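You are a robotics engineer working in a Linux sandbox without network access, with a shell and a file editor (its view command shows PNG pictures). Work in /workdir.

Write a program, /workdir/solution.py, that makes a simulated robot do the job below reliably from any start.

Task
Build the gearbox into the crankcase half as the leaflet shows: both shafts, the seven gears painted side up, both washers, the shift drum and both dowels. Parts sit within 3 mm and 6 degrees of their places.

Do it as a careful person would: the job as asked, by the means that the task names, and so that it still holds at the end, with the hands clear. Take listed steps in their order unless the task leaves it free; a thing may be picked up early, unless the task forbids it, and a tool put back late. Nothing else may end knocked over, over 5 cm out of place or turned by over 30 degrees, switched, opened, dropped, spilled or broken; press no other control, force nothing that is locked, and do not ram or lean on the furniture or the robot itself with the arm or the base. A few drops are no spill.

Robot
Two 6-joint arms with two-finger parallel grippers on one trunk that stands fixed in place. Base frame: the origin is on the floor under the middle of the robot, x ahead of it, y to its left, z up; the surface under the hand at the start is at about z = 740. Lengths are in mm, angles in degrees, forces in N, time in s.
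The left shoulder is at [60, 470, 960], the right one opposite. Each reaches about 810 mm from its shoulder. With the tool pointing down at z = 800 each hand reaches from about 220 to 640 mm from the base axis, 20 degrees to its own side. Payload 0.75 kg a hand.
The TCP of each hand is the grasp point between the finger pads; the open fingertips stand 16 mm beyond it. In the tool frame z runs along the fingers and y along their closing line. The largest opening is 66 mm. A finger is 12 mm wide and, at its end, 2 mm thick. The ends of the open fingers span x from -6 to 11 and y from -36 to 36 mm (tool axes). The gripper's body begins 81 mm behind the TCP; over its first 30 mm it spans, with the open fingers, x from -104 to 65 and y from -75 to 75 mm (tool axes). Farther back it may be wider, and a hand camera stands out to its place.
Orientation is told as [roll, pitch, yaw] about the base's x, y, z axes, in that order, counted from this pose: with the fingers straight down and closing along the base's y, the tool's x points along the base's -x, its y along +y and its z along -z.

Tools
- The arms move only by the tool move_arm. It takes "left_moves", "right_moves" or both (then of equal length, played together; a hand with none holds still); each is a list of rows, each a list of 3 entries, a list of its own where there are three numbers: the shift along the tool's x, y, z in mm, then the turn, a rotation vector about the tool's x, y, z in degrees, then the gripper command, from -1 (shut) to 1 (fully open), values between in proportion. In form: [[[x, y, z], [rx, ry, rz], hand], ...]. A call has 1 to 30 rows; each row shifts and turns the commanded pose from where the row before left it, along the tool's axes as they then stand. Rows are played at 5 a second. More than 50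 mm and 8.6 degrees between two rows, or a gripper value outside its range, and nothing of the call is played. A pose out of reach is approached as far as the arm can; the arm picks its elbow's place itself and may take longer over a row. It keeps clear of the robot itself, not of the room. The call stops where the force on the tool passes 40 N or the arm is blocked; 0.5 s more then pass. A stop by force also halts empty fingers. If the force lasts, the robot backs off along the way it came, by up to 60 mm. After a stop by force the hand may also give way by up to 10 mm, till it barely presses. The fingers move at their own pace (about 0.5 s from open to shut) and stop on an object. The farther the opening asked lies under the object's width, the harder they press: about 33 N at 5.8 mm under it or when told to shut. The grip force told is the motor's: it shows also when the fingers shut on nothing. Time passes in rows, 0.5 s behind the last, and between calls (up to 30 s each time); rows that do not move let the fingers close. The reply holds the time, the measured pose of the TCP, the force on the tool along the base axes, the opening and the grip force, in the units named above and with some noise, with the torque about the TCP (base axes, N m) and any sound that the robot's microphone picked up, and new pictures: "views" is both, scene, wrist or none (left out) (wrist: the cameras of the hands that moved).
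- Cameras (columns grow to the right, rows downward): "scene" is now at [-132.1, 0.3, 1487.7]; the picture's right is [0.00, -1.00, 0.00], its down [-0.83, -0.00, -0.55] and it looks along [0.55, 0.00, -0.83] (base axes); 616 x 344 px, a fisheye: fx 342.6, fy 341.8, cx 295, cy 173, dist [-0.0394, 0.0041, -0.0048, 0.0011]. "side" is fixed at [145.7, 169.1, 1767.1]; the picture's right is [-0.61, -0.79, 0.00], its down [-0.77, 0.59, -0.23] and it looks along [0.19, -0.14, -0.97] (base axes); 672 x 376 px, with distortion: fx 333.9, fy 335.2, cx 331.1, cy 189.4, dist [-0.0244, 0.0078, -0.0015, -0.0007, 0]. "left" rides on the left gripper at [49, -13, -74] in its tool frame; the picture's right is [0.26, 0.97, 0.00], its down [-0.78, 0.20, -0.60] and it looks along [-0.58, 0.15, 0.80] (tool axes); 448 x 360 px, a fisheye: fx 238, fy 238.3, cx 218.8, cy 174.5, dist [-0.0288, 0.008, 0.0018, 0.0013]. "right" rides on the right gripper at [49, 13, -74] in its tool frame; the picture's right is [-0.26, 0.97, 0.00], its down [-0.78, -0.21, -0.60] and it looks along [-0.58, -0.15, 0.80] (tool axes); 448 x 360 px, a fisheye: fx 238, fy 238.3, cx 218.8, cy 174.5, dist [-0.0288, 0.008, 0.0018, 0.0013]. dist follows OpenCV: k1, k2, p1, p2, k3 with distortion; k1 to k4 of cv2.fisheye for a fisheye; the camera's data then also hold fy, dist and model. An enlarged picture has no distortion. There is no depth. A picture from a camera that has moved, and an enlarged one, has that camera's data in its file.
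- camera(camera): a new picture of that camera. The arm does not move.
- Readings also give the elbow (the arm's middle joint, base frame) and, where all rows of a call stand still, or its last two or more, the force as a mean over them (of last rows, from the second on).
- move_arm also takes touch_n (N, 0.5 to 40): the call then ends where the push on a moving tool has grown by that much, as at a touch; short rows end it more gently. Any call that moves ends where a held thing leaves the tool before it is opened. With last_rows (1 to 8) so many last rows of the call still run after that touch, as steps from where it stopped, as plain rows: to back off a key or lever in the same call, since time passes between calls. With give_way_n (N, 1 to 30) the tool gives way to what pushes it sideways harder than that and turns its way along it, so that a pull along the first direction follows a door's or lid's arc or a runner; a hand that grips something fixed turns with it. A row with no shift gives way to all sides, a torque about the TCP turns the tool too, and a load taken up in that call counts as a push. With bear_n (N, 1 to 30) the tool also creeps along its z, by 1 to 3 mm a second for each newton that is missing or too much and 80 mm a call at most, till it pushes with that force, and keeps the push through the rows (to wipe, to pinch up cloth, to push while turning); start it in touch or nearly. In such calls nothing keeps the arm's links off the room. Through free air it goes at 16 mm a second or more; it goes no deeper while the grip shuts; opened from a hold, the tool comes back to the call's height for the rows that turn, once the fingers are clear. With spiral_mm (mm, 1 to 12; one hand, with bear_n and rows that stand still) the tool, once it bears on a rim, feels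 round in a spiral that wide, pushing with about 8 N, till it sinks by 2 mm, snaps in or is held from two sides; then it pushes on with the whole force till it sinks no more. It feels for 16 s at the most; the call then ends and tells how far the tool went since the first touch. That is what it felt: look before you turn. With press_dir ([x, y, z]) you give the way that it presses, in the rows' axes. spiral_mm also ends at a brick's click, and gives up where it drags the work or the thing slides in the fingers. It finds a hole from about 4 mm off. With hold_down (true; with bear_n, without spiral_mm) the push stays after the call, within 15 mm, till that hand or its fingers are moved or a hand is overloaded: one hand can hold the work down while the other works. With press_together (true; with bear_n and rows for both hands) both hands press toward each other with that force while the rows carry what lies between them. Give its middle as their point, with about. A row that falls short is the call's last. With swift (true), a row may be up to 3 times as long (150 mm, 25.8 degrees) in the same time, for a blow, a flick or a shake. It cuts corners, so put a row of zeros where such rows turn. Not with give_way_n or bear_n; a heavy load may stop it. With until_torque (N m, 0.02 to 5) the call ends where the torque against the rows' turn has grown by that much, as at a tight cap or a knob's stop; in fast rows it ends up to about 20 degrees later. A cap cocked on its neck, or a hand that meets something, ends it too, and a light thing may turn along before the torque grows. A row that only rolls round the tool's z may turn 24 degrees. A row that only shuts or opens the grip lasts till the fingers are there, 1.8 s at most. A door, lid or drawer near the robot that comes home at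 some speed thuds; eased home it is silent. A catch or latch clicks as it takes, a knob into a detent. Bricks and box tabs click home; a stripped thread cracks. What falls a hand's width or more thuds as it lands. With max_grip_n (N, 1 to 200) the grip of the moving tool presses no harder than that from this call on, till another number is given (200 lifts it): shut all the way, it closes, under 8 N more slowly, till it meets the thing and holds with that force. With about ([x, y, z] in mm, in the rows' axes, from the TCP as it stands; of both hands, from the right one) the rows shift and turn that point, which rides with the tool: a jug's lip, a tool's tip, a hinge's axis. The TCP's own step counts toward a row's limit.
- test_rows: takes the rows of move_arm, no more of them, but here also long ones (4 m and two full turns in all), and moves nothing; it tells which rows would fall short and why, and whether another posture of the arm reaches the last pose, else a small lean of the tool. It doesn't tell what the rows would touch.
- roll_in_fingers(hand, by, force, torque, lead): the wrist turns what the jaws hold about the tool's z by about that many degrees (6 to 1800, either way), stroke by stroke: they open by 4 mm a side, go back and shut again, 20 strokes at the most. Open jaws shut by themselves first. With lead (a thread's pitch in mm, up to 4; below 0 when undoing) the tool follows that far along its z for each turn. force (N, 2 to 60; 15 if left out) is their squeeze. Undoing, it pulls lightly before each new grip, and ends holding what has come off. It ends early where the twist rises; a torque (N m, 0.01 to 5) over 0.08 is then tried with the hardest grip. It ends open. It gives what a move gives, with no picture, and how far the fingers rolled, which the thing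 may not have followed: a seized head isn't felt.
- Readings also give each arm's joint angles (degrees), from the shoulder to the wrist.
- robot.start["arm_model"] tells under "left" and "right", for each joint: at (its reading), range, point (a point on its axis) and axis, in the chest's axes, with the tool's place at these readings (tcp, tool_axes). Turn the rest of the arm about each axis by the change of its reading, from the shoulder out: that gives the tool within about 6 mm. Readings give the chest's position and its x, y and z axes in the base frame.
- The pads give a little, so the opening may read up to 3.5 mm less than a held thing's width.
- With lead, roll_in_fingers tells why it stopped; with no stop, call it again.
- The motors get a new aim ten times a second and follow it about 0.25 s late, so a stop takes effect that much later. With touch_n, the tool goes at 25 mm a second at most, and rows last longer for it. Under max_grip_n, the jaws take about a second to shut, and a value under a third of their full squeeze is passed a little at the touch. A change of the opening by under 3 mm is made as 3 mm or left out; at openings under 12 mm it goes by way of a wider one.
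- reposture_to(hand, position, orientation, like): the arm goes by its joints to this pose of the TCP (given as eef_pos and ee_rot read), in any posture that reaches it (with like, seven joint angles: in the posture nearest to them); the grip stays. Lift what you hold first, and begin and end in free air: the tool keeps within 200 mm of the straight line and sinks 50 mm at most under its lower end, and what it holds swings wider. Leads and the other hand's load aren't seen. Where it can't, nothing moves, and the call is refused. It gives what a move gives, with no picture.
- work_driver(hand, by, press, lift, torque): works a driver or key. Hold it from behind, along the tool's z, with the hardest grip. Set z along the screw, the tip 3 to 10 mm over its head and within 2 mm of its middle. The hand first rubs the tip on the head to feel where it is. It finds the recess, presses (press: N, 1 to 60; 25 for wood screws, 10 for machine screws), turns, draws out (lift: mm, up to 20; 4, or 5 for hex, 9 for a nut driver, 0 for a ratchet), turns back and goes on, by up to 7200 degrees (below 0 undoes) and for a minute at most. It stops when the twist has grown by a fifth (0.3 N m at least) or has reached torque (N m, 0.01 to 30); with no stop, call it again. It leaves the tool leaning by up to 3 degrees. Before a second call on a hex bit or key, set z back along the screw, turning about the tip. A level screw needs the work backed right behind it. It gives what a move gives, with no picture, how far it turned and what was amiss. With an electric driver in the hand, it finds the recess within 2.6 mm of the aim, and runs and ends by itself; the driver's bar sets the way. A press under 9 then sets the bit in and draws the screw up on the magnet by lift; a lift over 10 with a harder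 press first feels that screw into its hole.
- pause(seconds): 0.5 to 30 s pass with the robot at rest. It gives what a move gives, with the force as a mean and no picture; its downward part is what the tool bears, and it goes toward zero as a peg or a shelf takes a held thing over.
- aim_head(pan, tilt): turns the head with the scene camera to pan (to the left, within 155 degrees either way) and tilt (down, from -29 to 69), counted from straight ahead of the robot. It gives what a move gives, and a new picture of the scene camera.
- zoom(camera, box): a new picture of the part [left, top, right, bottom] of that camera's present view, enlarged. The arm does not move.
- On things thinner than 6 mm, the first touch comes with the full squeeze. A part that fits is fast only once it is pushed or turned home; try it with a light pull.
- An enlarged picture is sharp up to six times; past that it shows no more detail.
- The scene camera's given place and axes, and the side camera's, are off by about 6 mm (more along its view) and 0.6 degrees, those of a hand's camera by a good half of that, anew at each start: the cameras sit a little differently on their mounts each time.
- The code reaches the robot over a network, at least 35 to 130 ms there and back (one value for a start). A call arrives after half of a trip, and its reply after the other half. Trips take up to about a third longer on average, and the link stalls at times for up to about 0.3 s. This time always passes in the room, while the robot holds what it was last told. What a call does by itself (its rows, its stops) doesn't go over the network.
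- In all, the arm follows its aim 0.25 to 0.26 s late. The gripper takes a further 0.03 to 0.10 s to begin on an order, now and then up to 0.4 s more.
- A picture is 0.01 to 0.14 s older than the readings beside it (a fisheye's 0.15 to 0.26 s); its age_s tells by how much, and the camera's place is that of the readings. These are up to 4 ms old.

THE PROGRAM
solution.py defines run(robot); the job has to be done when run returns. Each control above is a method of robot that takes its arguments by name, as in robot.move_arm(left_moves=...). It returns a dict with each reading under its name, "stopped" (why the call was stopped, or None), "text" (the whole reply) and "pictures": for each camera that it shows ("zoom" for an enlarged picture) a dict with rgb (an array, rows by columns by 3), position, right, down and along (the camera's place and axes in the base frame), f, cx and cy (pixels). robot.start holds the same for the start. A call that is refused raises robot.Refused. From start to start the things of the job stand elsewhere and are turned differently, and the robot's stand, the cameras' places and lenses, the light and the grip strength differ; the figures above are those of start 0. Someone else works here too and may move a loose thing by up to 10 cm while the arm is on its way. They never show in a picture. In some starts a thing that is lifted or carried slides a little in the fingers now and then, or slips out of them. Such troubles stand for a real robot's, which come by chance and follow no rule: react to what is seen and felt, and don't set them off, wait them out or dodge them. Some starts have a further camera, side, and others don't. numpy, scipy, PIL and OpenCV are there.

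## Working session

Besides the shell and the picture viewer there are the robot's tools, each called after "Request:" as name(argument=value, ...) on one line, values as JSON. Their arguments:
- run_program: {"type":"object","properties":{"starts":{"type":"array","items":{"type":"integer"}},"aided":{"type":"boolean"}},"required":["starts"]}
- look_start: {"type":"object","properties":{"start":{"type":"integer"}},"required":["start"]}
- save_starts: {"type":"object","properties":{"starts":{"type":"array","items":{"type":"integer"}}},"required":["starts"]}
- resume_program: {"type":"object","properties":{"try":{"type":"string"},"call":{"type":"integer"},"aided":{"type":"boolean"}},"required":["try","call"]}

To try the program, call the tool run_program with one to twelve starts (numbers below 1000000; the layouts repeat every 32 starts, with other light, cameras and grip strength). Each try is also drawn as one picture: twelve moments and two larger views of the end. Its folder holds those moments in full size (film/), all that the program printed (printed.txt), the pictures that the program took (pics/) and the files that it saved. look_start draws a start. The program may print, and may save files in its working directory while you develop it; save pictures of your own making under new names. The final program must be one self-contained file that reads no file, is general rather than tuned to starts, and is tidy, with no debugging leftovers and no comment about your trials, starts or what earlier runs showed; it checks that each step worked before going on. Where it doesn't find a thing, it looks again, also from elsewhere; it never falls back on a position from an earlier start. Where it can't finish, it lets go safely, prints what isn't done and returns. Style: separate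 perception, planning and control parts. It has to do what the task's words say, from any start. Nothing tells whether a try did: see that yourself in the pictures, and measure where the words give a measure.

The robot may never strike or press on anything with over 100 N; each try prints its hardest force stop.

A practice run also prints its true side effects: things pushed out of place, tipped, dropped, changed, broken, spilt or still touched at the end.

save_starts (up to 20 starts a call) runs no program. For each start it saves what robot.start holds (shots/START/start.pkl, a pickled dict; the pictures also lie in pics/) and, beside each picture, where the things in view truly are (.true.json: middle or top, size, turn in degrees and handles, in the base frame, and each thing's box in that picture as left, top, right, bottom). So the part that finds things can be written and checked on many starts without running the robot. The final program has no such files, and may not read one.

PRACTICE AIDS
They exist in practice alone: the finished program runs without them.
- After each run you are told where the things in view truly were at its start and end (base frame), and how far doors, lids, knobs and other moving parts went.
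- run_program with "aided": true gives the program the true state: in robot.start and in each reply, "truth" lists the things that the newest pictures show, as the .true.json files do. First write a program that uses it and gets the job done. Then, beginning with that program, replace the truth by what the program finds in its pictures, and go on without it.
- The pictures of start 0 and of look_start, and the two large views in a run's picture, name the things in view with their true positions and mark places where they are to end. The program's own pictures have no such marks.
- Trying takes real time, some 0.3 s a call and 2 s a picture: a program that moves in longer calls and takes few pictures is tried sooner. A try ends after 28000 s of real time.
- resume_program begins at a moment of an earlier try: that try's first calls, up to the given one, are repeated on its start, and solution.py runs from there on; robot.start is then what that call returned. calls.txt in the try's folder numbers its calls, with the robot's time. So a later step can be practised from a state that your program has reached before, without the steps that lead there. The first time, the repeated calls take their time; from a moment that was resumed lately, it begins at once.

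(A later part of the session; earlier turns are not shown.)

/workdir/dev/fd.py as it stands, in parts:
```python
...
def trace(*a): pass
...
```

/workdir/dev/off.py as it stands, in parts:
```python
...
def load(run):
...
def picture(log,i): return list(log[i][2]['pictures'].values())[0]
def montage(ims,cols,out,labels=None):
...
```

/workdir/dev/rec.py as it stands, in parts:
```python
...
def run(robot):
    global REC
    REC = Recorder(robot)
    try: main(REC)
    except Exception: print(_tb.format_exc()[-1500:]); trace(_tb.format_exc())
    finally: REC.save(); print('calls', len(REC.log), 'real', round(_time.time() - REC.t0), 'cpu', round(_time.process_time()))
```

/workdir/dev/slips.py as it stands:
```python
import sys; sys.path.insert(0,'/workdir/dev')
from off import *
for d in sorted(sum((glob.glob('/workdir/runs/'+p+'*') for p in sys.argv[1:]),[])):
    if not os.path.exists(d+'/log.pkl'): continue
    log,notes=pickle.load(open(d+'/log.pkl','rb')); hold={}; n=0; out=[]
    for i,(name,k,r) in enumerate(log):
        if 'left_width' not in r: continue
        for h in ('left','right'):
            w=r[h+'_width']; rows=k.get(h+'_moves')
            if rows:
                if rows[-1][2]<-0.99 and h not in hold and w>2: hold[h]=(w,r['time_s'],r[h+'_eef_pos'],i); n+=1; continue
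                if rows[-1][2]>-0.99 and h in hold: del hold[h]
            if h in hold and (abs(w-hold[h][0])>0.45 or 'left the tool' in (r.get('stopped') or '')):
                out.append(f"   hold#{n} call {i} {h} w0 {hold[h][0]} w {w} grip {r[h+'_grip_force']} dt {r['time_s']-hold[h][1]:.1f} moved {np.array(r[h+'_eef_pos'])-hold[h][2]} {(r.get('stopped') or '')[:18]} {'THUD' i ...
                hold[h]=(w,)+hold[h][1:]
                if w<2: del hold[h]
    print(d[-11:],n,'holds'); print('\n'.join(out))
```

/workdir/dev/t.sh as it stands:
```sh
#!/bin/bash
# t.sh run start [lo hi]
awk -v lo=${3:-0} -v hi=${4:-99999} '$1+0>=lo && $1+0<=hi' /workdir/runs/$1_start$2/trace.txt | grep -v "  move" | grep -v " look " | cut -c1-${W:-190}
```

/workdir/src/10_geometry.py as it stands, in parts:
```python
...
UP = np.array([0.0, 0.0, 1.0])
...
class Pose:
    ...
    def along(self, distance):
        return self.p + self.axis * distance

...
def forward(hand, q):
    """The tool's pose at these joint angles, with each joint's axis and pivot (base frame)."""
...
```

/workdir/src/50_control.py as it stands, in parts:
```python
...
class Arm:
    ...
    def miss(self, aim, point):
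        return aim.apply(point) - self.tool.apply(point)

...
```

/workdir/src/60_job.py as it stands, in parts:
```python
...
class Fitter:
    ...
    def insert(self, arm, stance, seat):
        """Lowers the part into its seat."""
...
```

Request:
run_program(starts=[37,42,44,61,63,53])

```text
start 37: the program ran to its end; ended at 880 s after 601 calls; force stops 0; side effects: none; picture: runs/020_start37/film.png
truly, at the start (base frame, mm): main shaft middle [550.0, -155.0, 803.0], turned 90.0 degrees; countershaft middle [500.0, -205.0, 795.0], turned 90.0 degrees; red marked gear middle [583.0, 231.0, 748.0], turned 89.0 degrees; yellow marked gear middle [395.0, 246.0, 748.0], turned 119.0 degrees; green marked gear middle [495.0, 239.0, 748.0], turned 138.0 degrees; blue marked gear middle [593.0, 98.0, 748.0], turned 97.0 degrees; white marked gear middle [318.0, -89.0, 748.0], turned -100.0 degrees; orange marked gear middle [310.0, 160.0, 748.0], turned -169.0 degrees; purple marked gear middle [307.0, -22.0, 748.0], turned -67.0 degrees; thrust washer middle [336.0, -149.0, 748.0], turned 88.0 degrees; case dowel middle [291.0, 46.0, 750.0], turned -68.0 degrees; thrust washer middle [314.0, -219.0, 741.0], turned 82.0 degrees; case dowel middle [295.0, 117.0, 750.0], turned -101.0 degrees; shift drum middle [367.0, -274.0, 785.0], turned 7.0 degrees; red bullet plug middle [302.0, -336.0, 746.0], turned 0.0 degrees; yellow bullet plug middle [374.0, -336.0, 746.0], turned 0.0 degrees
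truly, at the end (base frame, mm): main shaft middle [465.0, 34.0, 825.0], turned 171.0 degrees; countershaft middle [465.0, -5.0, 817.0], turned 130.0 degrees; red marked gear middle [465.0, -5.0, 792.0], turned 59.0 degrees; yellow marked gear middle [465.0, -5.0, 807.0], turned -127.0 degrees; green marked gear middle [465.0, -5.0, 823.0], turned 96.0 degrees; blue marked gear middle [465.0, -5.0, 838.0], turned 23.0 degrees; white marked gear middle [465.0, 34.0, 807.0], turned -95.0 degrees; orange marked gear middle [465.0, 34.0, 822.0], turned -164.0 degrees; purple marked gear middle [465.0, 35.0, 838.0], turned -87.0 degrees; thrust washer middle [465.0, -5.0, 846.0], turned 122.0 degrees; case dowel middle [397.0, -77.0, 804.0], turned -62.0 degrees; thrust washer middle [465.0, 34.0, 846.0], turned -63.0 degrees; case dowel middle [404.0, 138.0, 804.0], turned -101.0 degrees; shift drum middle [503.0, -44.0, 813.0], turned -88.0 degrees; white bullet plug middle [338.0, -366.0, 746.0], turned 0.0 degrees; red bullet plug middle [302.0, -336.0, 746.0], turned 0.0 degrees
The gearbox is built.
calls 602 real 783 cpu 124

start 42: the program ran to its end; ended at 537 s after 343 calls; force stops 0; side effects: none; picture: runs/020_start42/film.png
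truly, at the start (base frame, mm): main shaft middle [550.0, -255.0, 803.0], turned 90.0 degrees; countershaft middle [500.0, -305.0, 795.0], turned 90.0 degrees; red marked gear middle [594.0, 156.0, 748.0], turned 83.0 degrees; yellow marked gear middle [334.0, 90.0, 748.0], turned 137.0 degrees; green marked gear middle [306.0, -94.0, 748.0], turned 31.0 degrees; blue marked gear middle [505.0, 127.0, 748.0], turned -78.0 degrees; white marked gear middle [416.0, 184.0, 748.0], turned -180.0 degrees; orange marked gear middle [572.0, 55.0, 748.0], turned -125.0 degrees; purple marked gear middle [277.0, -226.0, 748.0], turned -73.0 degrees; thrust washer middle [337.0, -209.0, 741.0], turned 98.0 degrees; case dowel middle [295.0, -311.0, 750.0], turned 105.0 degrees; thrust washer middle [332.0, -300.0, 748.0], turned 90.0 degrees; shift drum middle [367.0, -362.0, 785.0], turned -67.0 degrees; yellow bullet plug middle [374.0, -436.0, 746.0], turned 0.0 degrees; red bullet plug middle [302.0, -436.0, 746.0], turned 0.0 degrees; white bullet plug middle [338.0, -466.0, 746.0], turned 0.0 degrees
truly, at the end (base frame, mm): main shaft middle [465.0, -66.0, 825.0], turned 109.0 degrees; countershaft middle [465.0, -105.0, 817.0], turned 145.0 degrees; red marked gear middle [465.0, -105.0, 792.0], turned 118.0 degrees; yellow marked gear middle [465.0, -105.0, 808.0], turned 136.0 degrees; green marked gear middle [465.0, -105.0, 823.0], turned 66.0 degrees; blue marked gear middle [419.0, -68.0, 787.0], turned -130.0 degrees; white marked gear middle [416.0, 184.0, 748.0], turned -180.0 degrees; orange marked gear middle [572.0, 55.0, 748.0], turned -125.0 degrees; purple marked gear middle [277.0, -226.0, 748.0], turned -73.0 degrees; thrust washer middle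 [337.0, -209.0, 741.0], turned 98.0 degrees; case dowel middle [295.0, -311.0, 750.0], turned 105.0 degrees; thrust washer middle [332.0, -300.0, 748.0], turned 90.0 degrees; case dowel middle [586.0, -125.0, 750.0], turned 141.0 degrees; shift drum middle [367.0, -362.0, 785.0], turned -67.0 degrees; white bullet plug middle [338.0, -466.0, 746.0], turned 0.0 degrees; red bullet plug middle [302.0, -436.0, 746.0], turned 0.0 degrees
blue gear: it left the fingers
blue gear: it is nowhere to be seen
Not fitted: blue gear, white gear, orange gear, purple gear, countershaft's washer, main shaft's washer, shift drum, left dowel, right dowel
calls 344 real 477 cpu 73

start 44: the program ran to its end; ended at 879 s after 575 calls; force stops 4, the hardest at 40 N; side effects: none; picture: runs/020_start44/film.png
truly, at the start (base frame, mm): main shaft middle [550.0, -155.0, 803.0], turned 90.0 degrees; countershaft middle [500.0, -205.0, 795.0], turned 90.0 degrees; red marked gear middle [559.0, 273.0, 748.0], turned -91.0 degrees; yellow marked gear middle [469.0, 288.0, 748.0], turned 89.0 degrees; green marked gear middle [416.0, 221.0, 748.0], turned 91.0 degrees; blue marked gear middle [304.0, 135.0, 748.0], turned -133.0 degrees; white marked gear middle [363.0, 228.0, 748.0], turned 79.0 degrees; orange marked gear middle [279.0, 201.0, 748.0], turned 122.0 degrees; purple marked gear middle [312.0, 1.0, 748.0], turned -77.0 degrees; thrust washer middle [320.0, -130.0, 741.0], turned 84.0 degrees; thrust washer middle [384.0, -270.0, 741.0], turned 100.0 degrees; case dowel middle [337.0, -85.0, 750.0], turned -153.0 degrees; shift drum middle [613.0, -72.0, 757.0], turned -97.0 degrees; red bullet plug middle [302.0, -336.0, 746.0], turned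 0.0 degrees; yellow bullet plug middle [374.0, -336.0, 746.0], turned 0.0 degrees; white bullet plug middle [338.0, -366.0, 746.0], turned 0.0 degrees
truly, at the end (base frame, mm): main shaft middle [465.0, 34.0, 825.0], turned 170.0 degrees; countershaft middle [465.0, -5.0, 817.0], turned 136.0 degrees; red marked gear middle [465.0, -5.0, 792.0], turned -74.0 degrees; yellow marked gear middle [465.0, -5.0, 808.0], turned 39.0 degrees; green marked gear middle [465.0, -5.0, 823.0], turned 62.0 degrees; blue marked gear middle [465.0, -5.0, 838.0], turned 112.0 degrees; white marked gear middle [465.0, 34.0, 807.0], turned 13.0 degrees; orange marked gear middle [465.0, 34.0, 822.0], turned 165.0 degrees; purple marked gear middle [465.0, 34.0, 838.0], turned -85.0 degrees; thrust washer middle [465.0, 34.0, 846.0], turned 83.0 degrees; case dowel middle [601.0, -239.0, 750.0], turned 24.0 degrees; thrust washer middle [465.0, -5.0, 846.0], turned 111.0 degrees; case dowel middle [337.0, -85.0, 750.0], turned -153.0 degrees; shift drum middle [590.0, -91.0, 765.0], turned -152.0 degrees; white bullet plug middle [338.0, -366.0, 746.0], turned 0.0 degrees; red bullet plug middle [302.0, -336.0, 746.0], turned 0.0 degrees
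red gear: the fingers did not close on it
shift drum: stopped in row 6 (right hand): the force on the tool passed its limit at 40 N (the readings are from after the stop); the commanded pose is now the measured one
shift drum: it is nowhere to be seen
Not fitted: shift drum, left dowel, right dowel
calls 576 real 818 cpu 151

start 61: the program ran to its end; ended at 862 s after 535 calls; force stops 0; side effects: none; picture: runs/020_start61/film.png
truly, at the start (base frame, mm): main shaft middle [550.0, -155.0, 803.0], turned 90.0 degrees; countershaft middle [500.0, -205.0, 795.0], turned 90.0 degrees; red marked gear middle [558.0, 248.0, 748.0], turned 78.0 degrees; yellow marked gear middle [464.0, 262.0, 748.0], turned 27.0 degrees; green marked gear middle [296.0, 90.0, 748.0], turned -98.0 degrees; blue marked gear middle [360.0, 186.0, 748.0], turned 165.0 degrees; white marked gear middle [354.0, 280.0, 748.0], turned -13.0 degrees; orange marked gear middle [286.0, 268.0, 748.0], turned 162.0 degrees; purple marked gear middle [305.0, 6.0, 748.0], turned 148.0 degrees; thrust washer middle [303.0, -97.0, 741.0], turned 92.0 degrees; case dowel middle [589.0, 20.0, 750.0], turned 43.0 degrees; thrust washer middle [331.0, -157.0, 746.0], turned 85.0 degrees; case dowel middle [322.0, -53.0, 750.0], turned 137.0 degrees; shift drum middle [349.0, -266.0, 785.0], turned -126.0 degrees; yellow bullet plug middle [374.0, -336.0, 746.0], turned 0.0 degrees; red bullet plug middle [302.0, -336.0, 746.0], turned 0.0 degrees
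truly, at the end (base frame, mm): main shaft middle [465.0, 34.0, 825.0], turned -130.0 degrees; countershaft middle [465.0, -5.0, 817.0], turned 128.0 degrees; red marked gear middle [465.0, -5.0, 792.0], turned 37.0 degrees; yellow marked gear middle [465.0, -5.0, 808.0], turned -37.0 degrees; green marked gear middle [465.0, -5.0, 823.0], turned -96.0 degrees; blue marked gear middle [465.0, -5.0, 838.0], turned 106.0 degrees; white marked gear middle [465.0, 34.0, 807.0], turned -90.0 degrees; orange marked gear middle [465.0, 34.0, 823.0], turned -169.0 degrees; purple marked gear middle [465.0, 34.0, 838.0], turned 133.0 degrees; thrust washer middle [465.0, -5.0, 846.0], turned 90.0 degrees; case dowel middle [589.0, 20.0, 750.0], turned 43.0 degrees; thrust washer middle [331.0, -157.0, 746.0], turned 85.0 degrees; case dowel middle [322.0, -53.0, 750.0], turned 137.0 degrees; shift drum middle [349.0, -266.0, 785.0], turned -126.0 degrees; white bullet plug middle [338.0, -366.0, 746.0], turned 0.0 degrees; red bullet plug middle [302.0, -336.0, 746.0], turned 0.0 degrees
main shaft: it sits badly in the fingers
countershaft's washer: stopped in row 4 (right hand): the held thing left the tool; the commanded pose is now the measured one
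countershaft's washer: it is nowhere to be seen
Not fitted: countershaft's washer, main shaft's washer, shift drum, left dowel, right dowel
calls 536 real 794 cpu 135

start 63: the program ran to its end; ended at 874 s after 605 calls; force stops 0; side effects: none; picture: runs/020_start63/film.png
truly, at the start (base frame, mm): main shaft middle [550.0, -155.0, 803.0], turned 90.0 degrees; countershaft middle [500.0, -205.0, 795.0], turned 90.0 degrees; red marked gear middle [522.0, 312.0, 748.0], turned -152.0 degrees; yellow marked gear middle [430.0, 299.0, 748.0], turned 175.0 degrees; green marked gear middle [314.0, 83.0, 748.0], turned 76.0 degrees; blue marked gear middle [319.0, 277.0, 748.0], turned -166.0 degrees; white marked gear middle [363.0, -20.0, 748.0], turned 44.0 degrees; orange marked gear middle [298.0, -65.0, 748.0], turned -16.0 degrees; purple marked gear middle [586.0, 183.0, 748.0], turned 90.0 degrees; thrust washer middle [326.0, -128.0, 741.0], turned 92.0 degrees; case dowel middle [456.0, -120.0, 750.0], turned 75.0 degrees; thrust washer middle [308.0, -201.0, 745.0], turned 86.0 degrees; case dowel middle [300.0, -258.0, 750.0], turned 8.0 degrees; shift drum middle [368.0, -269.0, 785.0], turned 23.0 degrees; red bullet plug middle [302.0, -336.0, 746.0], turned 0.0 degrees; yellow bullet plug middle [374.0, -336.0, 746.0], turned 0.0 degrees
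truly, at the end (base frame, mm): main shaft middle [465.0, 34.0, 825.0], turned 173.0 degrees; countershaft middle [465.0, -5.0, 817.0], turned 125.0 degrees; red marked gear middle [465.0, -5.0, 792.0], turned 164.0 degrees; yellow marked gear middle [465.0, -4.0, 807.0], turned 123.0 degrees; green marked gear middle [465.0, -5.0, 823.0], turned 92.0 degrees; blue marked gear middle [465.0, -5.0, 838.0], turned -32.0 degrees; white marked gear middle [465.0, 34.0, 807.0], turned -27.0 degrees; orange marked gear middle [465.0, 34.0, 822.0], turned -26.0 degrees; purple marked gear middle [465.0, 35.0, 837.0], turned 15.0 degrees; thrust washer middle [465.0, 34.0, 846.0], turned 63.0 degrees; case dowel middle [397.0, -77.0, 804.0], turned 40.0 degrees; thrust washer middle [465.0, -5.0, 846.0], turned -41.0 degrees; case dowel middle [404.0, 138.0, 804.0], turned 45.0 degrees; shift drum middle [503.0, -44.0, 813.0], turned -62.0 degrees; white bullet plug middle [338.0, -366.0, 746.0], turned 0.0 degrees; red bullet plug middle [302.0, -336.0, 746.0], turned 0.0 degrees
The gearbox is built.
calls 606 real 789 cpu 142

start 53: the program ran to its end; ended at 1005 s after 691 calls; force stops 0; side effects: none; picture: runs/020_start53/film.png
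truly, at the start (base frame, mm): main shaft middle [600.0, -255.0, 803.0], turned 90.0 degrees; countershaft middle [550.0, -305.0, 795.0], turned 90.0 degrees; red marked gear middle [626.0, 156.0, 748.0], turned 110.0 degrees; yellow marked gear middle [535.0, 185.0, 748.0], turned 90.0 degrees; green marked gear middle [487.0, 120.0, 748.0], turned 90.0 degrees; blue marked gear middle [413.0, 141.0, 748.0], turned -58.0 degrees; white marked gear middle [373.0, 64.0, 748.0], turned -7.0 degrees; orange marked gear middle [360.0, -97.0, 748.0], turned 160.0 degrees; purple marked gear middle [373.0, -14.0, 748.0], turned -134.0 degrees; thrust washer middle [362.0, -249.0, 745.0], turned 98.0 degrees; case dowel middle [411.0, -387.0, 750.0], turned -172.0 degrees; thrust washer middle [372.0, -298.0, 748.0], turned 93.0 degrees; case dowel middle [585.0, -355.0, 750.0], turned 129.0 degrees; shift drum middle [360.0, -186.0, 785.0], turned -83.0 degrees; yellow bullet plug middle [424.0, -436.0, 746.0], turned 0.0 degrees; red bullet plug middle [352.0, -436.0, 746.0], turned 0.0 degrees
truly, at the end (base frame, mm): main shaft middle [515.0, -66.0, 825.0], turned 108.0 degrees; countershaft middle [515.0, -105.0, 817.0], turned 161.0 degrees; red marked gear middle [515.0, -105.0, 792.0], turned 110.0 degrees; yellow marked gear middle [515.0, -105.0, 808.0], turned 45.0 degrees; green marked gear middle [515.0, -105.0, 823.0], turned 87.0 degrees; blue marked gear middle [515.0, -105.0, 838.0], turned -103.0 degrees; white marked gear middle [515.0, -66.0, 807.0], turned 26.0 degrees; orange marked gear middle [515.0, -66.0, 823.0], turned -86.0 degrees; purple marked gear middle [515.0, -66.0, 838.0], turned -98.0 degrees; thrust washer middle [515.0, -66.0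, 846.0], turned -150.0 degrees; thrust washer middle [515.0, -105.0, 846.0], turned 128.0 degrees; case dowel middle [447.0, -177.0, 804.0], turned 56.0 degrees; shift drum middle [553.0, -144.0, 813.0], turned -128.0 degrees; red bullet plug middle [352.0, -436.0, 746.0], turned 0.0 degrees; white bullet plug middle [388.0, -466.0, 746.0], turned 0.0 degrees; yellow bullet plug middle [424.0, -436.0, 746.0], turned 0.0 degrees
countershaft's washer: it is not where it was seen
main shaft's washer: the fingers did not close on it
The gearbox is built.
calls 692 real 903 cpu 158
```

```bash
cd /workdir; python3 dev/slips.py 020; echo; dev/t.sh 020 42 275 345 | cut -c1-150; echo; dev/t.sh 020 44 470 530 | cut -c1-170
```

```text
020_start37 15 holds
   hold#6 call 270 left w0 35.5 w 35.0 grip 20.7 dt 23.2 moved [-128.4 -102.9   98.1]  
020_start42 8 holds
   hold#8 call 289 right w0 34.6 w 0.0 grip 17.6 dt 5.8 moved [116.1 -35.6 158.1] stopped in row 24  
020_start44 13 holds

020_start53 19 holds

020_start61 11 holds

020_start63 16 holds


 277 plan blue gear right 0.0 0.3 lean 0 0 8 0.0 
 283 measure blue gear 60 85 117 129 1.19 [-162.47   34.67  740.48] [-0. -0.  1.] moved [ 0.53 -0.33  0.48]
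 287 at part -0.5 [0.01 0.18 0.46] [-4.3 -5.4  2.5]
 288 gripped 34.6 [-0.36  0.61  1.09] [-3.3 -7.   2.3]
 289 STOPPED stopped in row 24 (right hand): the held thing left the tool; the commanded pose is now the measured one
 291 TROUBLE holding it left the fingers
 294 TROUBLE blue gear it left the fingers
 294 comb [-83.   -20.   773.79] 491 225 0.05856138085524645 right
 297 comb [ 17.15 -46.04 792.17] 188 134 0.13802948432113174 right
 300 comb [ -9.25 -50.25 788.05] 49 40 0.11241222448526081 right
 303 comb [  5.75 -41.25 788.05] 47 40 0.14713171680524176 right
 313 comb [101.75 -52.32 754.69] 341 99 0.23403417943378907 right
 318 comb [ 90.25  88.57 757.92] 229 77 0.792715201032244 right
 321 comb [ -54.06 -312.98  752.  ] 176 47 0.0032120284727100773 right
 324 comb [ 209.35 -340.29  755.06] 124 34 0.28882775267411126 right
 327 comb [-156.46 -152.69  752.73] 90 26 0.007981136367715034 right
 330 comb [ 79.5  101.67 757.54] 57 24 1.1411579217561953 right
 333 comb [-133.   -320.    754.72] 2481 225 0.003057562080641562 right
 336 comb [-133.    160.    753.18] 2096 225 0.22096368730043622 right
 339 comb [  57.   -230.    763.58] 1635 225 0.05817153418948296 right
 342 TROUBLE blue gear it is nowhere to be seen

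 475 over mouth [ 0.07  0.38 -2.77]
 479 entered -2.8 [  0.25  -0.03 -26.16] [-12.   14.5  -1.4]
 482 down -1.1 [-0.92  0.98  1.06] [-1.   0.9  2.6]
 487 seated main shaft's washer 33 36 0.44 [-0.02  0.13  1.01] [-0.01 -0.01  1.  ]
 487 plan shift drum right 2.7 0.6 lean 27 18 44 0.0 ('via', array([-152. ,   -9.5,  757.5]))
 493 measure shift drum 55 141 89 175 0.61 [ 100.82 -101.19  759.24] [ 0.99 -0.12  0.01] moved [-0.9  -0.39  2.04]
 500 at part -1.4 [1.29 1.29 1.35] [-11.8  -8.5   3.8]
 501 gripped 34.2 [0.96 0.6  1.25] [-19.5 -11.7   4.1]
 502 STOPPED stopped in row 8 (right hand): the force on the tool passed its limit at 40 N (the readings are from after the stop); the commanded pose is now the measured 
 504 TROUBLE holding stopped in row 8 (right hand): the force on the tool passed its limit at 40 N (the readings are from after the stop); the commanded pose is now the m
 506 STOPPED stopped in row 9 (right hand): the force on the tool passed its limit at 40 N (the readings are from after the stop); the commanded pose is now the measured 
 508 TROUBLE holding stopped in row 9 (right hand): the force on the tool passed its limit at 40 N (the readings are from after the stop); the commanded pose is now the m
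 510 STOPPED stopped in row 7 (right hand): the force on the tool passed its limit at 40 N (the readings are from after the stop); the commanded pose is now the measured 
 512 TROUBLE holding stopped in row 7 (right hand): the force on the tool passed its limit at 40 N (the readings are from after the stop); the commanded pose is now the m
 514 STOPPED stopped in row 6 (right hand): the force on the tool passed its limit at 40 N (the readings are from after the stop); the commanded pose is now the measured 
 519 TROUBLE shift drum stopped in row 6 (right hand): the force on the tool passed its limit at 40 N (the readings are from after the stop); the commanded pose is now th
 519 comb [  47.   -120.    771.46] 492 225 0.16327398318201392 right
 522 comb [ 60.91 -29.13 777.13] 133 69 0.7898868326451813 right
 525 comb [ 44.03 -41.35 776.14] 75 37 0.3298133665707413 right
 528 comb [ 44.03 -41.35 776.14] 75 37 0.3505946680709541 right
```

View /workdir/runs/020_start42/film.png

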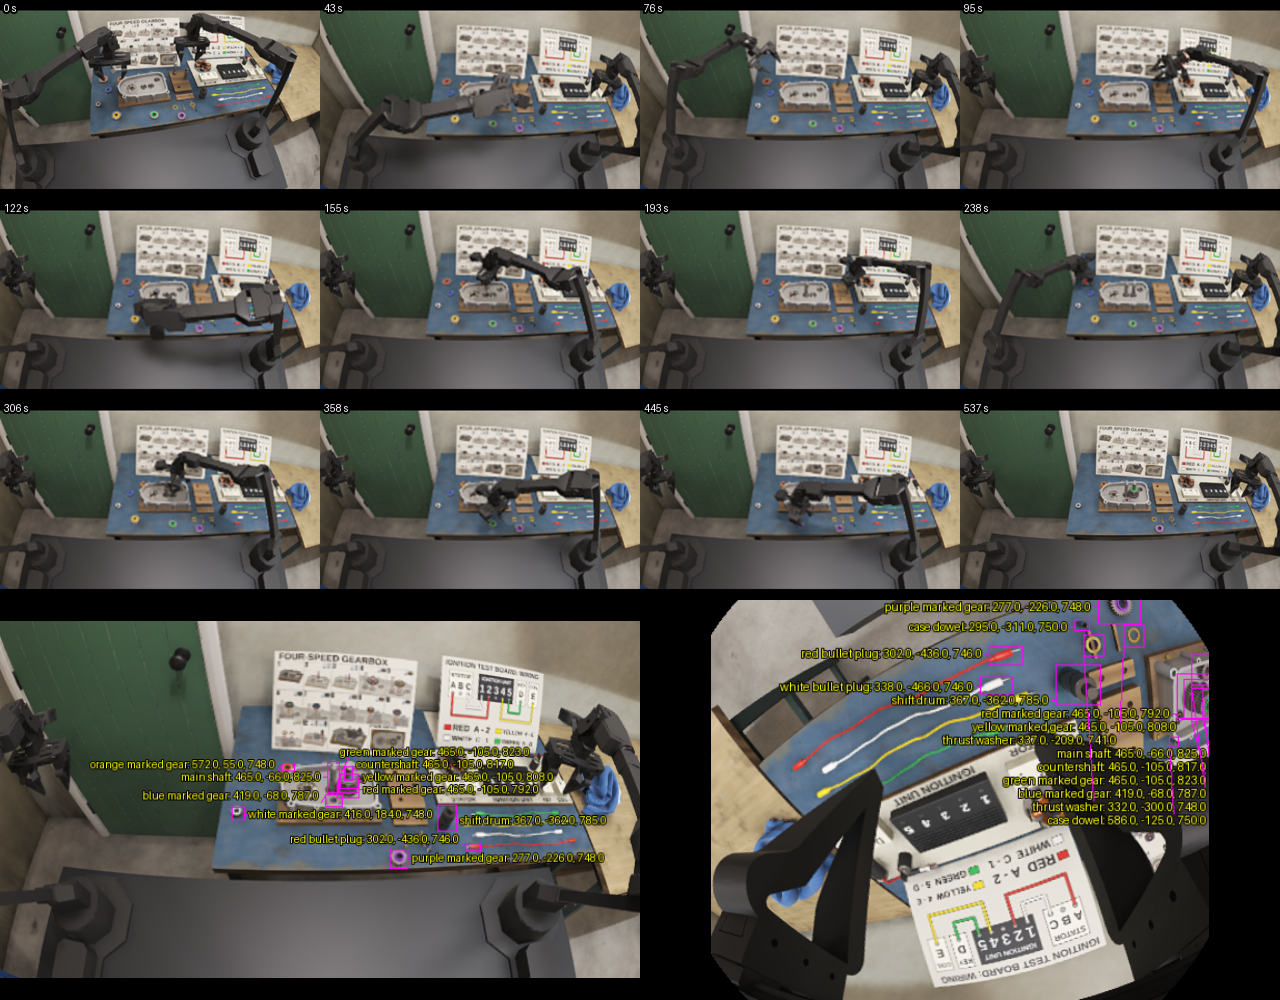

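```bash
cd /workdir; cat > dev/pics.py <<'E'
import sys; sys.path.insert(0,'/workdir/dev')
from off import *
ims=[];L=[]
for a in sys.argv[1:]:
    run,*calls=a.split(':'); log,_=load(run)
    for c in calls:
        im=picture(log,int(c))['rgb']; k=560/max(im.shape[:2]); ims.append(cv2.resize(im,None,fx=k,fy=k,interpolation=cv2.INTER_AREA)); L.append(run[-7:]+':'+c)
montage(ims,3,'pics.png',L)
E
python3 dev/pics.py 020_start42:297:300 020_start44:492:493:522:525; awk '$1+0>=493 && $1+0<=519' runs/020_start44/trace.txt | grep "move" | cut -c1-170; python3 - <<'E'
import sys; sys.path.insert(0,'/workdir/dev')
from off import *
log,_=load('020_start44')
for i in range(500,506): print(i,log[i][0],len(log[i][1].get('right_moves',[])),log[i][2].get('right_eef_pos'),log[i][2].get('right_ee_rot'),log[i][2].get('right_wrist_force'),log[i][2].get('right_joint angles'))
print(np.array([r[0]+r[1] for r in log[502][1]['right_moves']][:12]))
E
```

```text
 493 measure shift drum 55 141 89 175 0.61 [ 100.82 -101.19  759.24] [ 0.99 -0.12  0.01] moved [-0.9  -0.39  2.04]
 494     move 1 [ 143.81 -109.6   808.23] miss [-1.3  -0.85 -2.07] F [3.6 2.7 2.9] lead [ 0.22 -0.72  0.26 -0.05 -0.08  0.08] w 49.0
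 495     move 3 [ 142.52 -109.48  782.74] miss [ 0.44 -0.65 -2.63] F [-5.6 -4.4  3.3] lead [-0.03 -0.39 -0.51  0.04 -0.19  0.19] w 49.0
 496     move 1 [ 142.07 -110.74  774.96] miss [0.84 0.58 1.4 ] F [-13.4  -8.1   3.5] lead [-0.07 -0.72 -0.22 -0.04 -0.62  0.1 ] w 49.0
 497     move 1 [ 142.92 -111.03  775.34] miss [0.06 0.91 0.77] F [-18.1 -13.4   2.2] lead [-0.   -0.59 -0.55  0.39  0.   -0.45] w 49.0
 498     move 1 [ 145.26 -107.36  781.79] miss [-2.33 -2.72 -5.47] F [6.1 4.4 0.6] lead [ 0.1  -1.84  0.59  0.21 -0.4  -0.32] w 49.0
 499     move 1 [ 142.81 -110.1   775.15] miss [ 0.08 -0.02  0.16] F [9.4 5.8 0.2] lead [-0.18 -1.75  0.51  0.33 -0.45 -0.49] w 49.0
 500     move 1 [ 141.66 -111.32  768.79] miss [1.24 1.24 2.36] F [-11.8  -8.5   3.8] lead [-0.01 -0.55 -0.45  0.21 -0.33 -0.21] w 49.0
 504     move 16 [ 132.96 -116.76  770.6 ] miss [-284.96   64.28   27.13] F [0.6 0.4 4.9] lead [-0.01 -0.1  -0.01 -0.    0.25  0.04] w 34.2
 505     move 2 [ 132.86 -116.17  777.06] miss [ 0.09 -0.59  8.54] F [  2.8   1.3 -11.1] lead [-0.01 -4.95 -0.16  0.13 -0.5   0.06] w 34.2
 508     move 18 [ 116.71 -119.24  786.16] miss [-268.71   66.76   11.56] F [2.1 1.7 0.4] lead [-0.01 -0.73 -0.15 -0.    0.02  0.01] w 34.2
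 509     move 2 [ 117.53 -118.04  790.97] miss [-0.82 -1.19 10.19] F [ 27.5  19.7 -11.4] lead [ 0.04 -4.92 -0.64  0.03  0.54  0.25] w 34.2
 512     move 18 [ 102.85 -117.79  804.88] miss [-254.85   65.31   -7.15] F [-10.8  -8.4   2.2] lead [ 0.02 -0.33 -0.27  0.1  -0.05 -0.13] w 34.5
 513     move 2 [ 100.8  -119.81  805.67] miss [ 2.05  2.02 14.21] F [  5.4   3.3 -11.6] lead [ 0.12 -4.65 -1.76  0.1   0.47  0.24] w 34.2
 516     move 20 [  88.43 -111.35  823.82] miss [-231.14  143.38  -34.02] F [8.9 5.  3.5] lead [ 0.15 -0.62 -0.05  0.   -0.2   0.01] w 34.2
 518     move 4 [  83.42 -115.34  843.36] miss [ 4.23  3.14 17.94] F [-8.6 -4.8 -4.1] lead [-0.03  0.14 -5.47 -0.01  2.77  0.44] w 42.2
500 move_arm 2 [609.5, -80.7, 772.4] [24.3, -14.2, -18.7] [-11.8, -8.5, 3.8] [34.1, 63.6, 0.0, 44.1, 5.7, 44.8, 46.6]
501 move_arm 2 [609.8, -80.0, 772.5] [24.3, -14.2, -18.8] [-19.5, -11.7, 4.1] [34.2, 63.7, 0.0, 43.8, 5.6, 45.0, 46.8]
502 move_arm 30 [599.8, -85.7, 774.9] [21.1, -11.6, -17.8] [-4.8, -3.8, -1.0] [34.1, 63.4, 0.0, 42.9, 5.6, 50.4, 47.0]
503 pause 0 [600.0, -85.6, 774.9] [21.1, -11.6, -17.8] [-5.4, -3.1, -0.9] [34.1, 63.4, 0.0, 42.8, 5.6, 50.3, 47.0]
504 reposture_to 0 [600.3, -85.3, 774.0] [21.2, -11.7, -17.8] [0.6, 0.4, 4.9] [34.2, 63.5, 0.0, 42.8, 5.6, 50.2, 47.0]
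505 move_arm 4 [600.1, -84.6, 780.5] [21.1, -11.3, -17.8] [2.8, 1.3, -11.1] [34.2, 63.3, 0.0, 41.9, 5.8, 51.7, 47.1]
[[-15.92  22.83 -28.56  -2.7   -2.24   0.24]
 [ -2.97   5.17 -10.69  -0.04   0.05  -0.05]
 [ -2.82   5.   -10.81  -0.04   0.05  -0.05]
 [ -3.94   6.54 -11.62  -0.23  -0.1   -0.08]
 [ -3.79   6.37 -11.76  -0.23  -0.1   -0.08]
 [ -2.94   5.24 -10.67  -0.05   0.06  -0.07]
 [ -2.79   5.06 -10.82  -0.04   0.06  -0.08]
 [ 12.05   4.02  -2.41   1.06   1.31   2.73]
 [ 12.2    3.11  -2.47   1.16   1.21   2.72]
 [ 12.29   2.2   -2.54   1.25   1.1    2.72]
 [ 12.3    1.28  -2.6    1.33   0.99   2.71]
 [ 12.26   0.37  -2.67   1.4    0.86   2.71]]
```

View /workdir/view/pics.png

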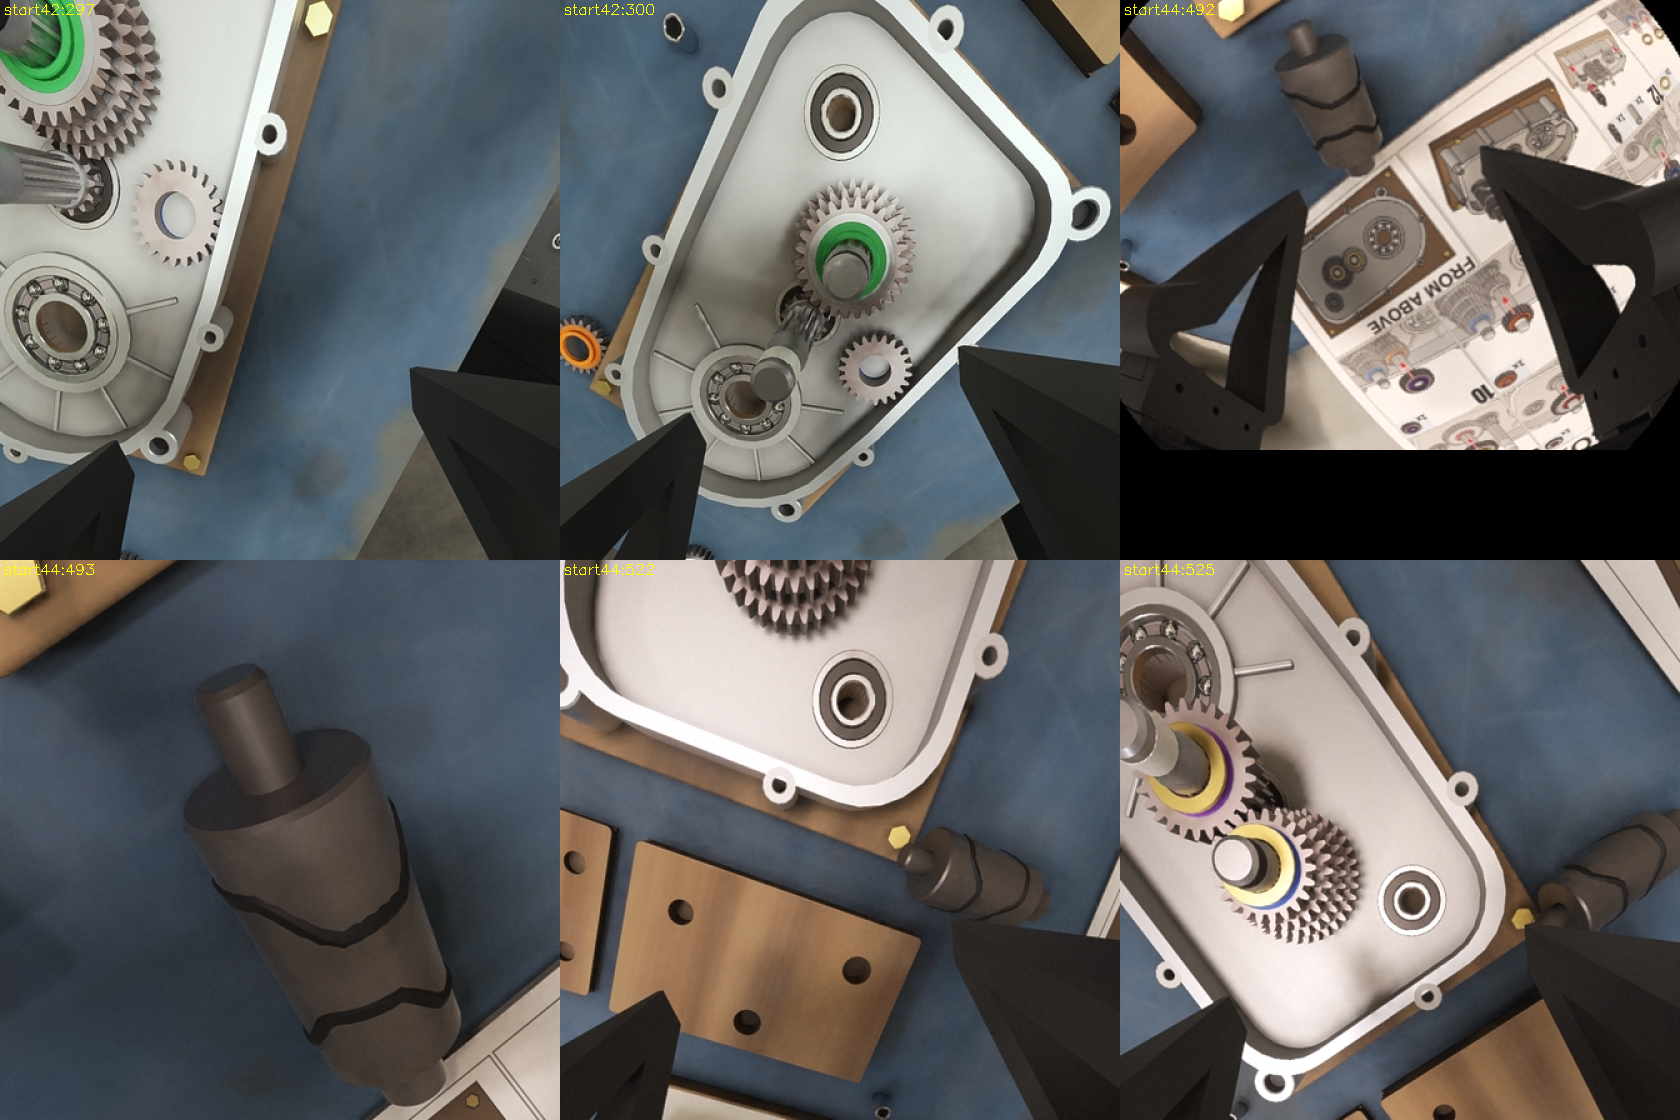

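```bash
cd /workdir; cat > dev/q1.py <<'E'
exec(open('/workdir/dev/fd.py').read())
rows=[]
for d in sorted(glob.glob('/workdir/runs/0[12][67 0]_*')):
    if not os.path.exists(d+'/log.pkl'): continue
    log,_=pickle.load(open(d+'/log.pkl','rb'))
    for l in open(d+'/trace.txt'):
        m=re.match(r'\s*(\d+)\s+move (\d+) \[(.*?)\] miss \[(.*?)\] F \[(.*?)\] lead \[(.*?)\] w (.*)',l)
        if not m: continue
        i=int(m[1]); name,k,r=log[i]
        if name!='move_arm': continue
        h='left' if 'left_moves' in k else 'right'; a=np.array(r[h+'_joint angles']); q=a[[0,1,3,4,5,6]]
        lead=np.array(m[6].split(),float); miss=np.array(m[4].split(),float)
        tool,axes,piv=forward(h,q); F=np.array(r[h+'_wrist_force']); T=np.array(r[h+'_torque'])
        tau=(np.cross(tool.p-piv,F)/1000*axes).sum(1)+axes@T
        load=sum(w/1000*(np.cross(UP,p-piv[1])@axes[1]) for p,w in [(piv[2],1),(piv[4],1),(tool.along(-90),1.2)])
        rows.append((d[-11:],i,load,lead[1],tau[1],lead[2],tau[2],miss[2],float(m[7]),q[1],q[2]))
R=np.array([r[2:] for r in rows])
for lo in np.arange(0.9,1.75,0.08):
    s=(np.abs(R[:,0])>=lo)&(np.abs(R[:,0])<lo+0.08)
    if s.any(): j=np.flatnonzero(s)[R[s,2].argmax()]; print(round(lo,2),s.sum(),'max tau',R[j].round(2),rows[j][:2])
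for r in rows:
    if r[0].endswith('44') and 493<r[1]<522: print(r[1],np.array(r[2:]).round(2))
E
python3 dev/q1.py
```

```text
0.9 179 max tau [  0.92  -1.94   2.27  -0.96   1.73   3.68  65.9   12.8  114.9 ] ('020_start53', 502)
0.98 199 max tau [ 1.03 -2.53  2.07 -0.63  1.07  3.3   8.1  16.4  93.5 ] ('016_start24', 252)
1.06 240 max tau [  1.14  -2.77   3.43  -0.38   1.09   5.31  16.    28.6  102.4 ] ('/016_start0', 90)
1.14 364 max tau [ 1.22 -2.76  3.66 -0.71  1.74  4.92 16.1  32.6  94.9 ] ('017_start33', 96)
1.22 459 max tau [ 1.28 -3.32  5.3  -1.05  3.7   0.76 16.1  34.6  90.  ] ('020_start44', 108)
1.3 417 max tau [ 1.33 -2.94  4.48 -0.88  2.64  1.03 16.1  38.1  81.8 ] ('/016_start0', 61)
1.38 770 max tau [ 1.41 -3.19  4.86 -0.72  2.94  1.74 16.1  44.2  71.4 ] ('020_start42', 65)
1.46 1768 max tau [ 1.51 -3.51  5.69 -0.88  2.72  0.62 16.3  51.2  58.3 ] ('/016_start7', 66)
1.54 1759 max tau [ 1.57 -3.77  5.17 -0.11  3.18  3.25 16.2  51.7  44.5 ] ('020_start61', 114)
1.62 76 max tau [ 1.63 -4.95  6.55 -0.16  3.03  8.54 34.2  63.3  41.9 ] ('020_start44', 505)
494 [ 1.63 -0.72 -2.32  0.26 -1.92 -2.07 49.   59.8  44.1 ]
495 [ 1.63 -0.39 -0.74 -0.51  0.84 -2.63 49.   62.3  44.1 ]
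496 [ 1.63 -0.72  0.78 -0.22  3.11  1.4  49.   63.   44.1 ]
497 [ 1.63 -0.59  2.31 -0.55  4.82  0.77 49.   63.1  43.8 ]
498 [ 1.64 -1.84 -1.43  0.59 -1.88 -5.47 49.   63.1  42.7 ]
499 [ 1.64 -1.75 -1.86  0.51 -2.71  0.16 49.   63.2  43.7 ]
500 [ 1.63 -0.55  0.41 -0.45  2.69  2.36 49.   63.6  44.1 ]
505 [ 1.63 -4.95  6.55 -0.16  3.03  8.54 34.2  63.3  41.9 ]
509 [ 1.63 -4.92  1.51 -0.64 -4.54 10.19 34.2  63.7  37.1 ]
513 [ 1.63 -4.65  6.18 -1.76  2.26 14.21 34.2  63.7  33.3 ]
518 [ 1.62  0.14  3.43 -5.47  3.02 17.94 42.2  63.2  26.7 ]
520 [ 1.46 -2.56 -1.21 -0.84 -4.63  2.93 66.   42.6  51.3 ]
```

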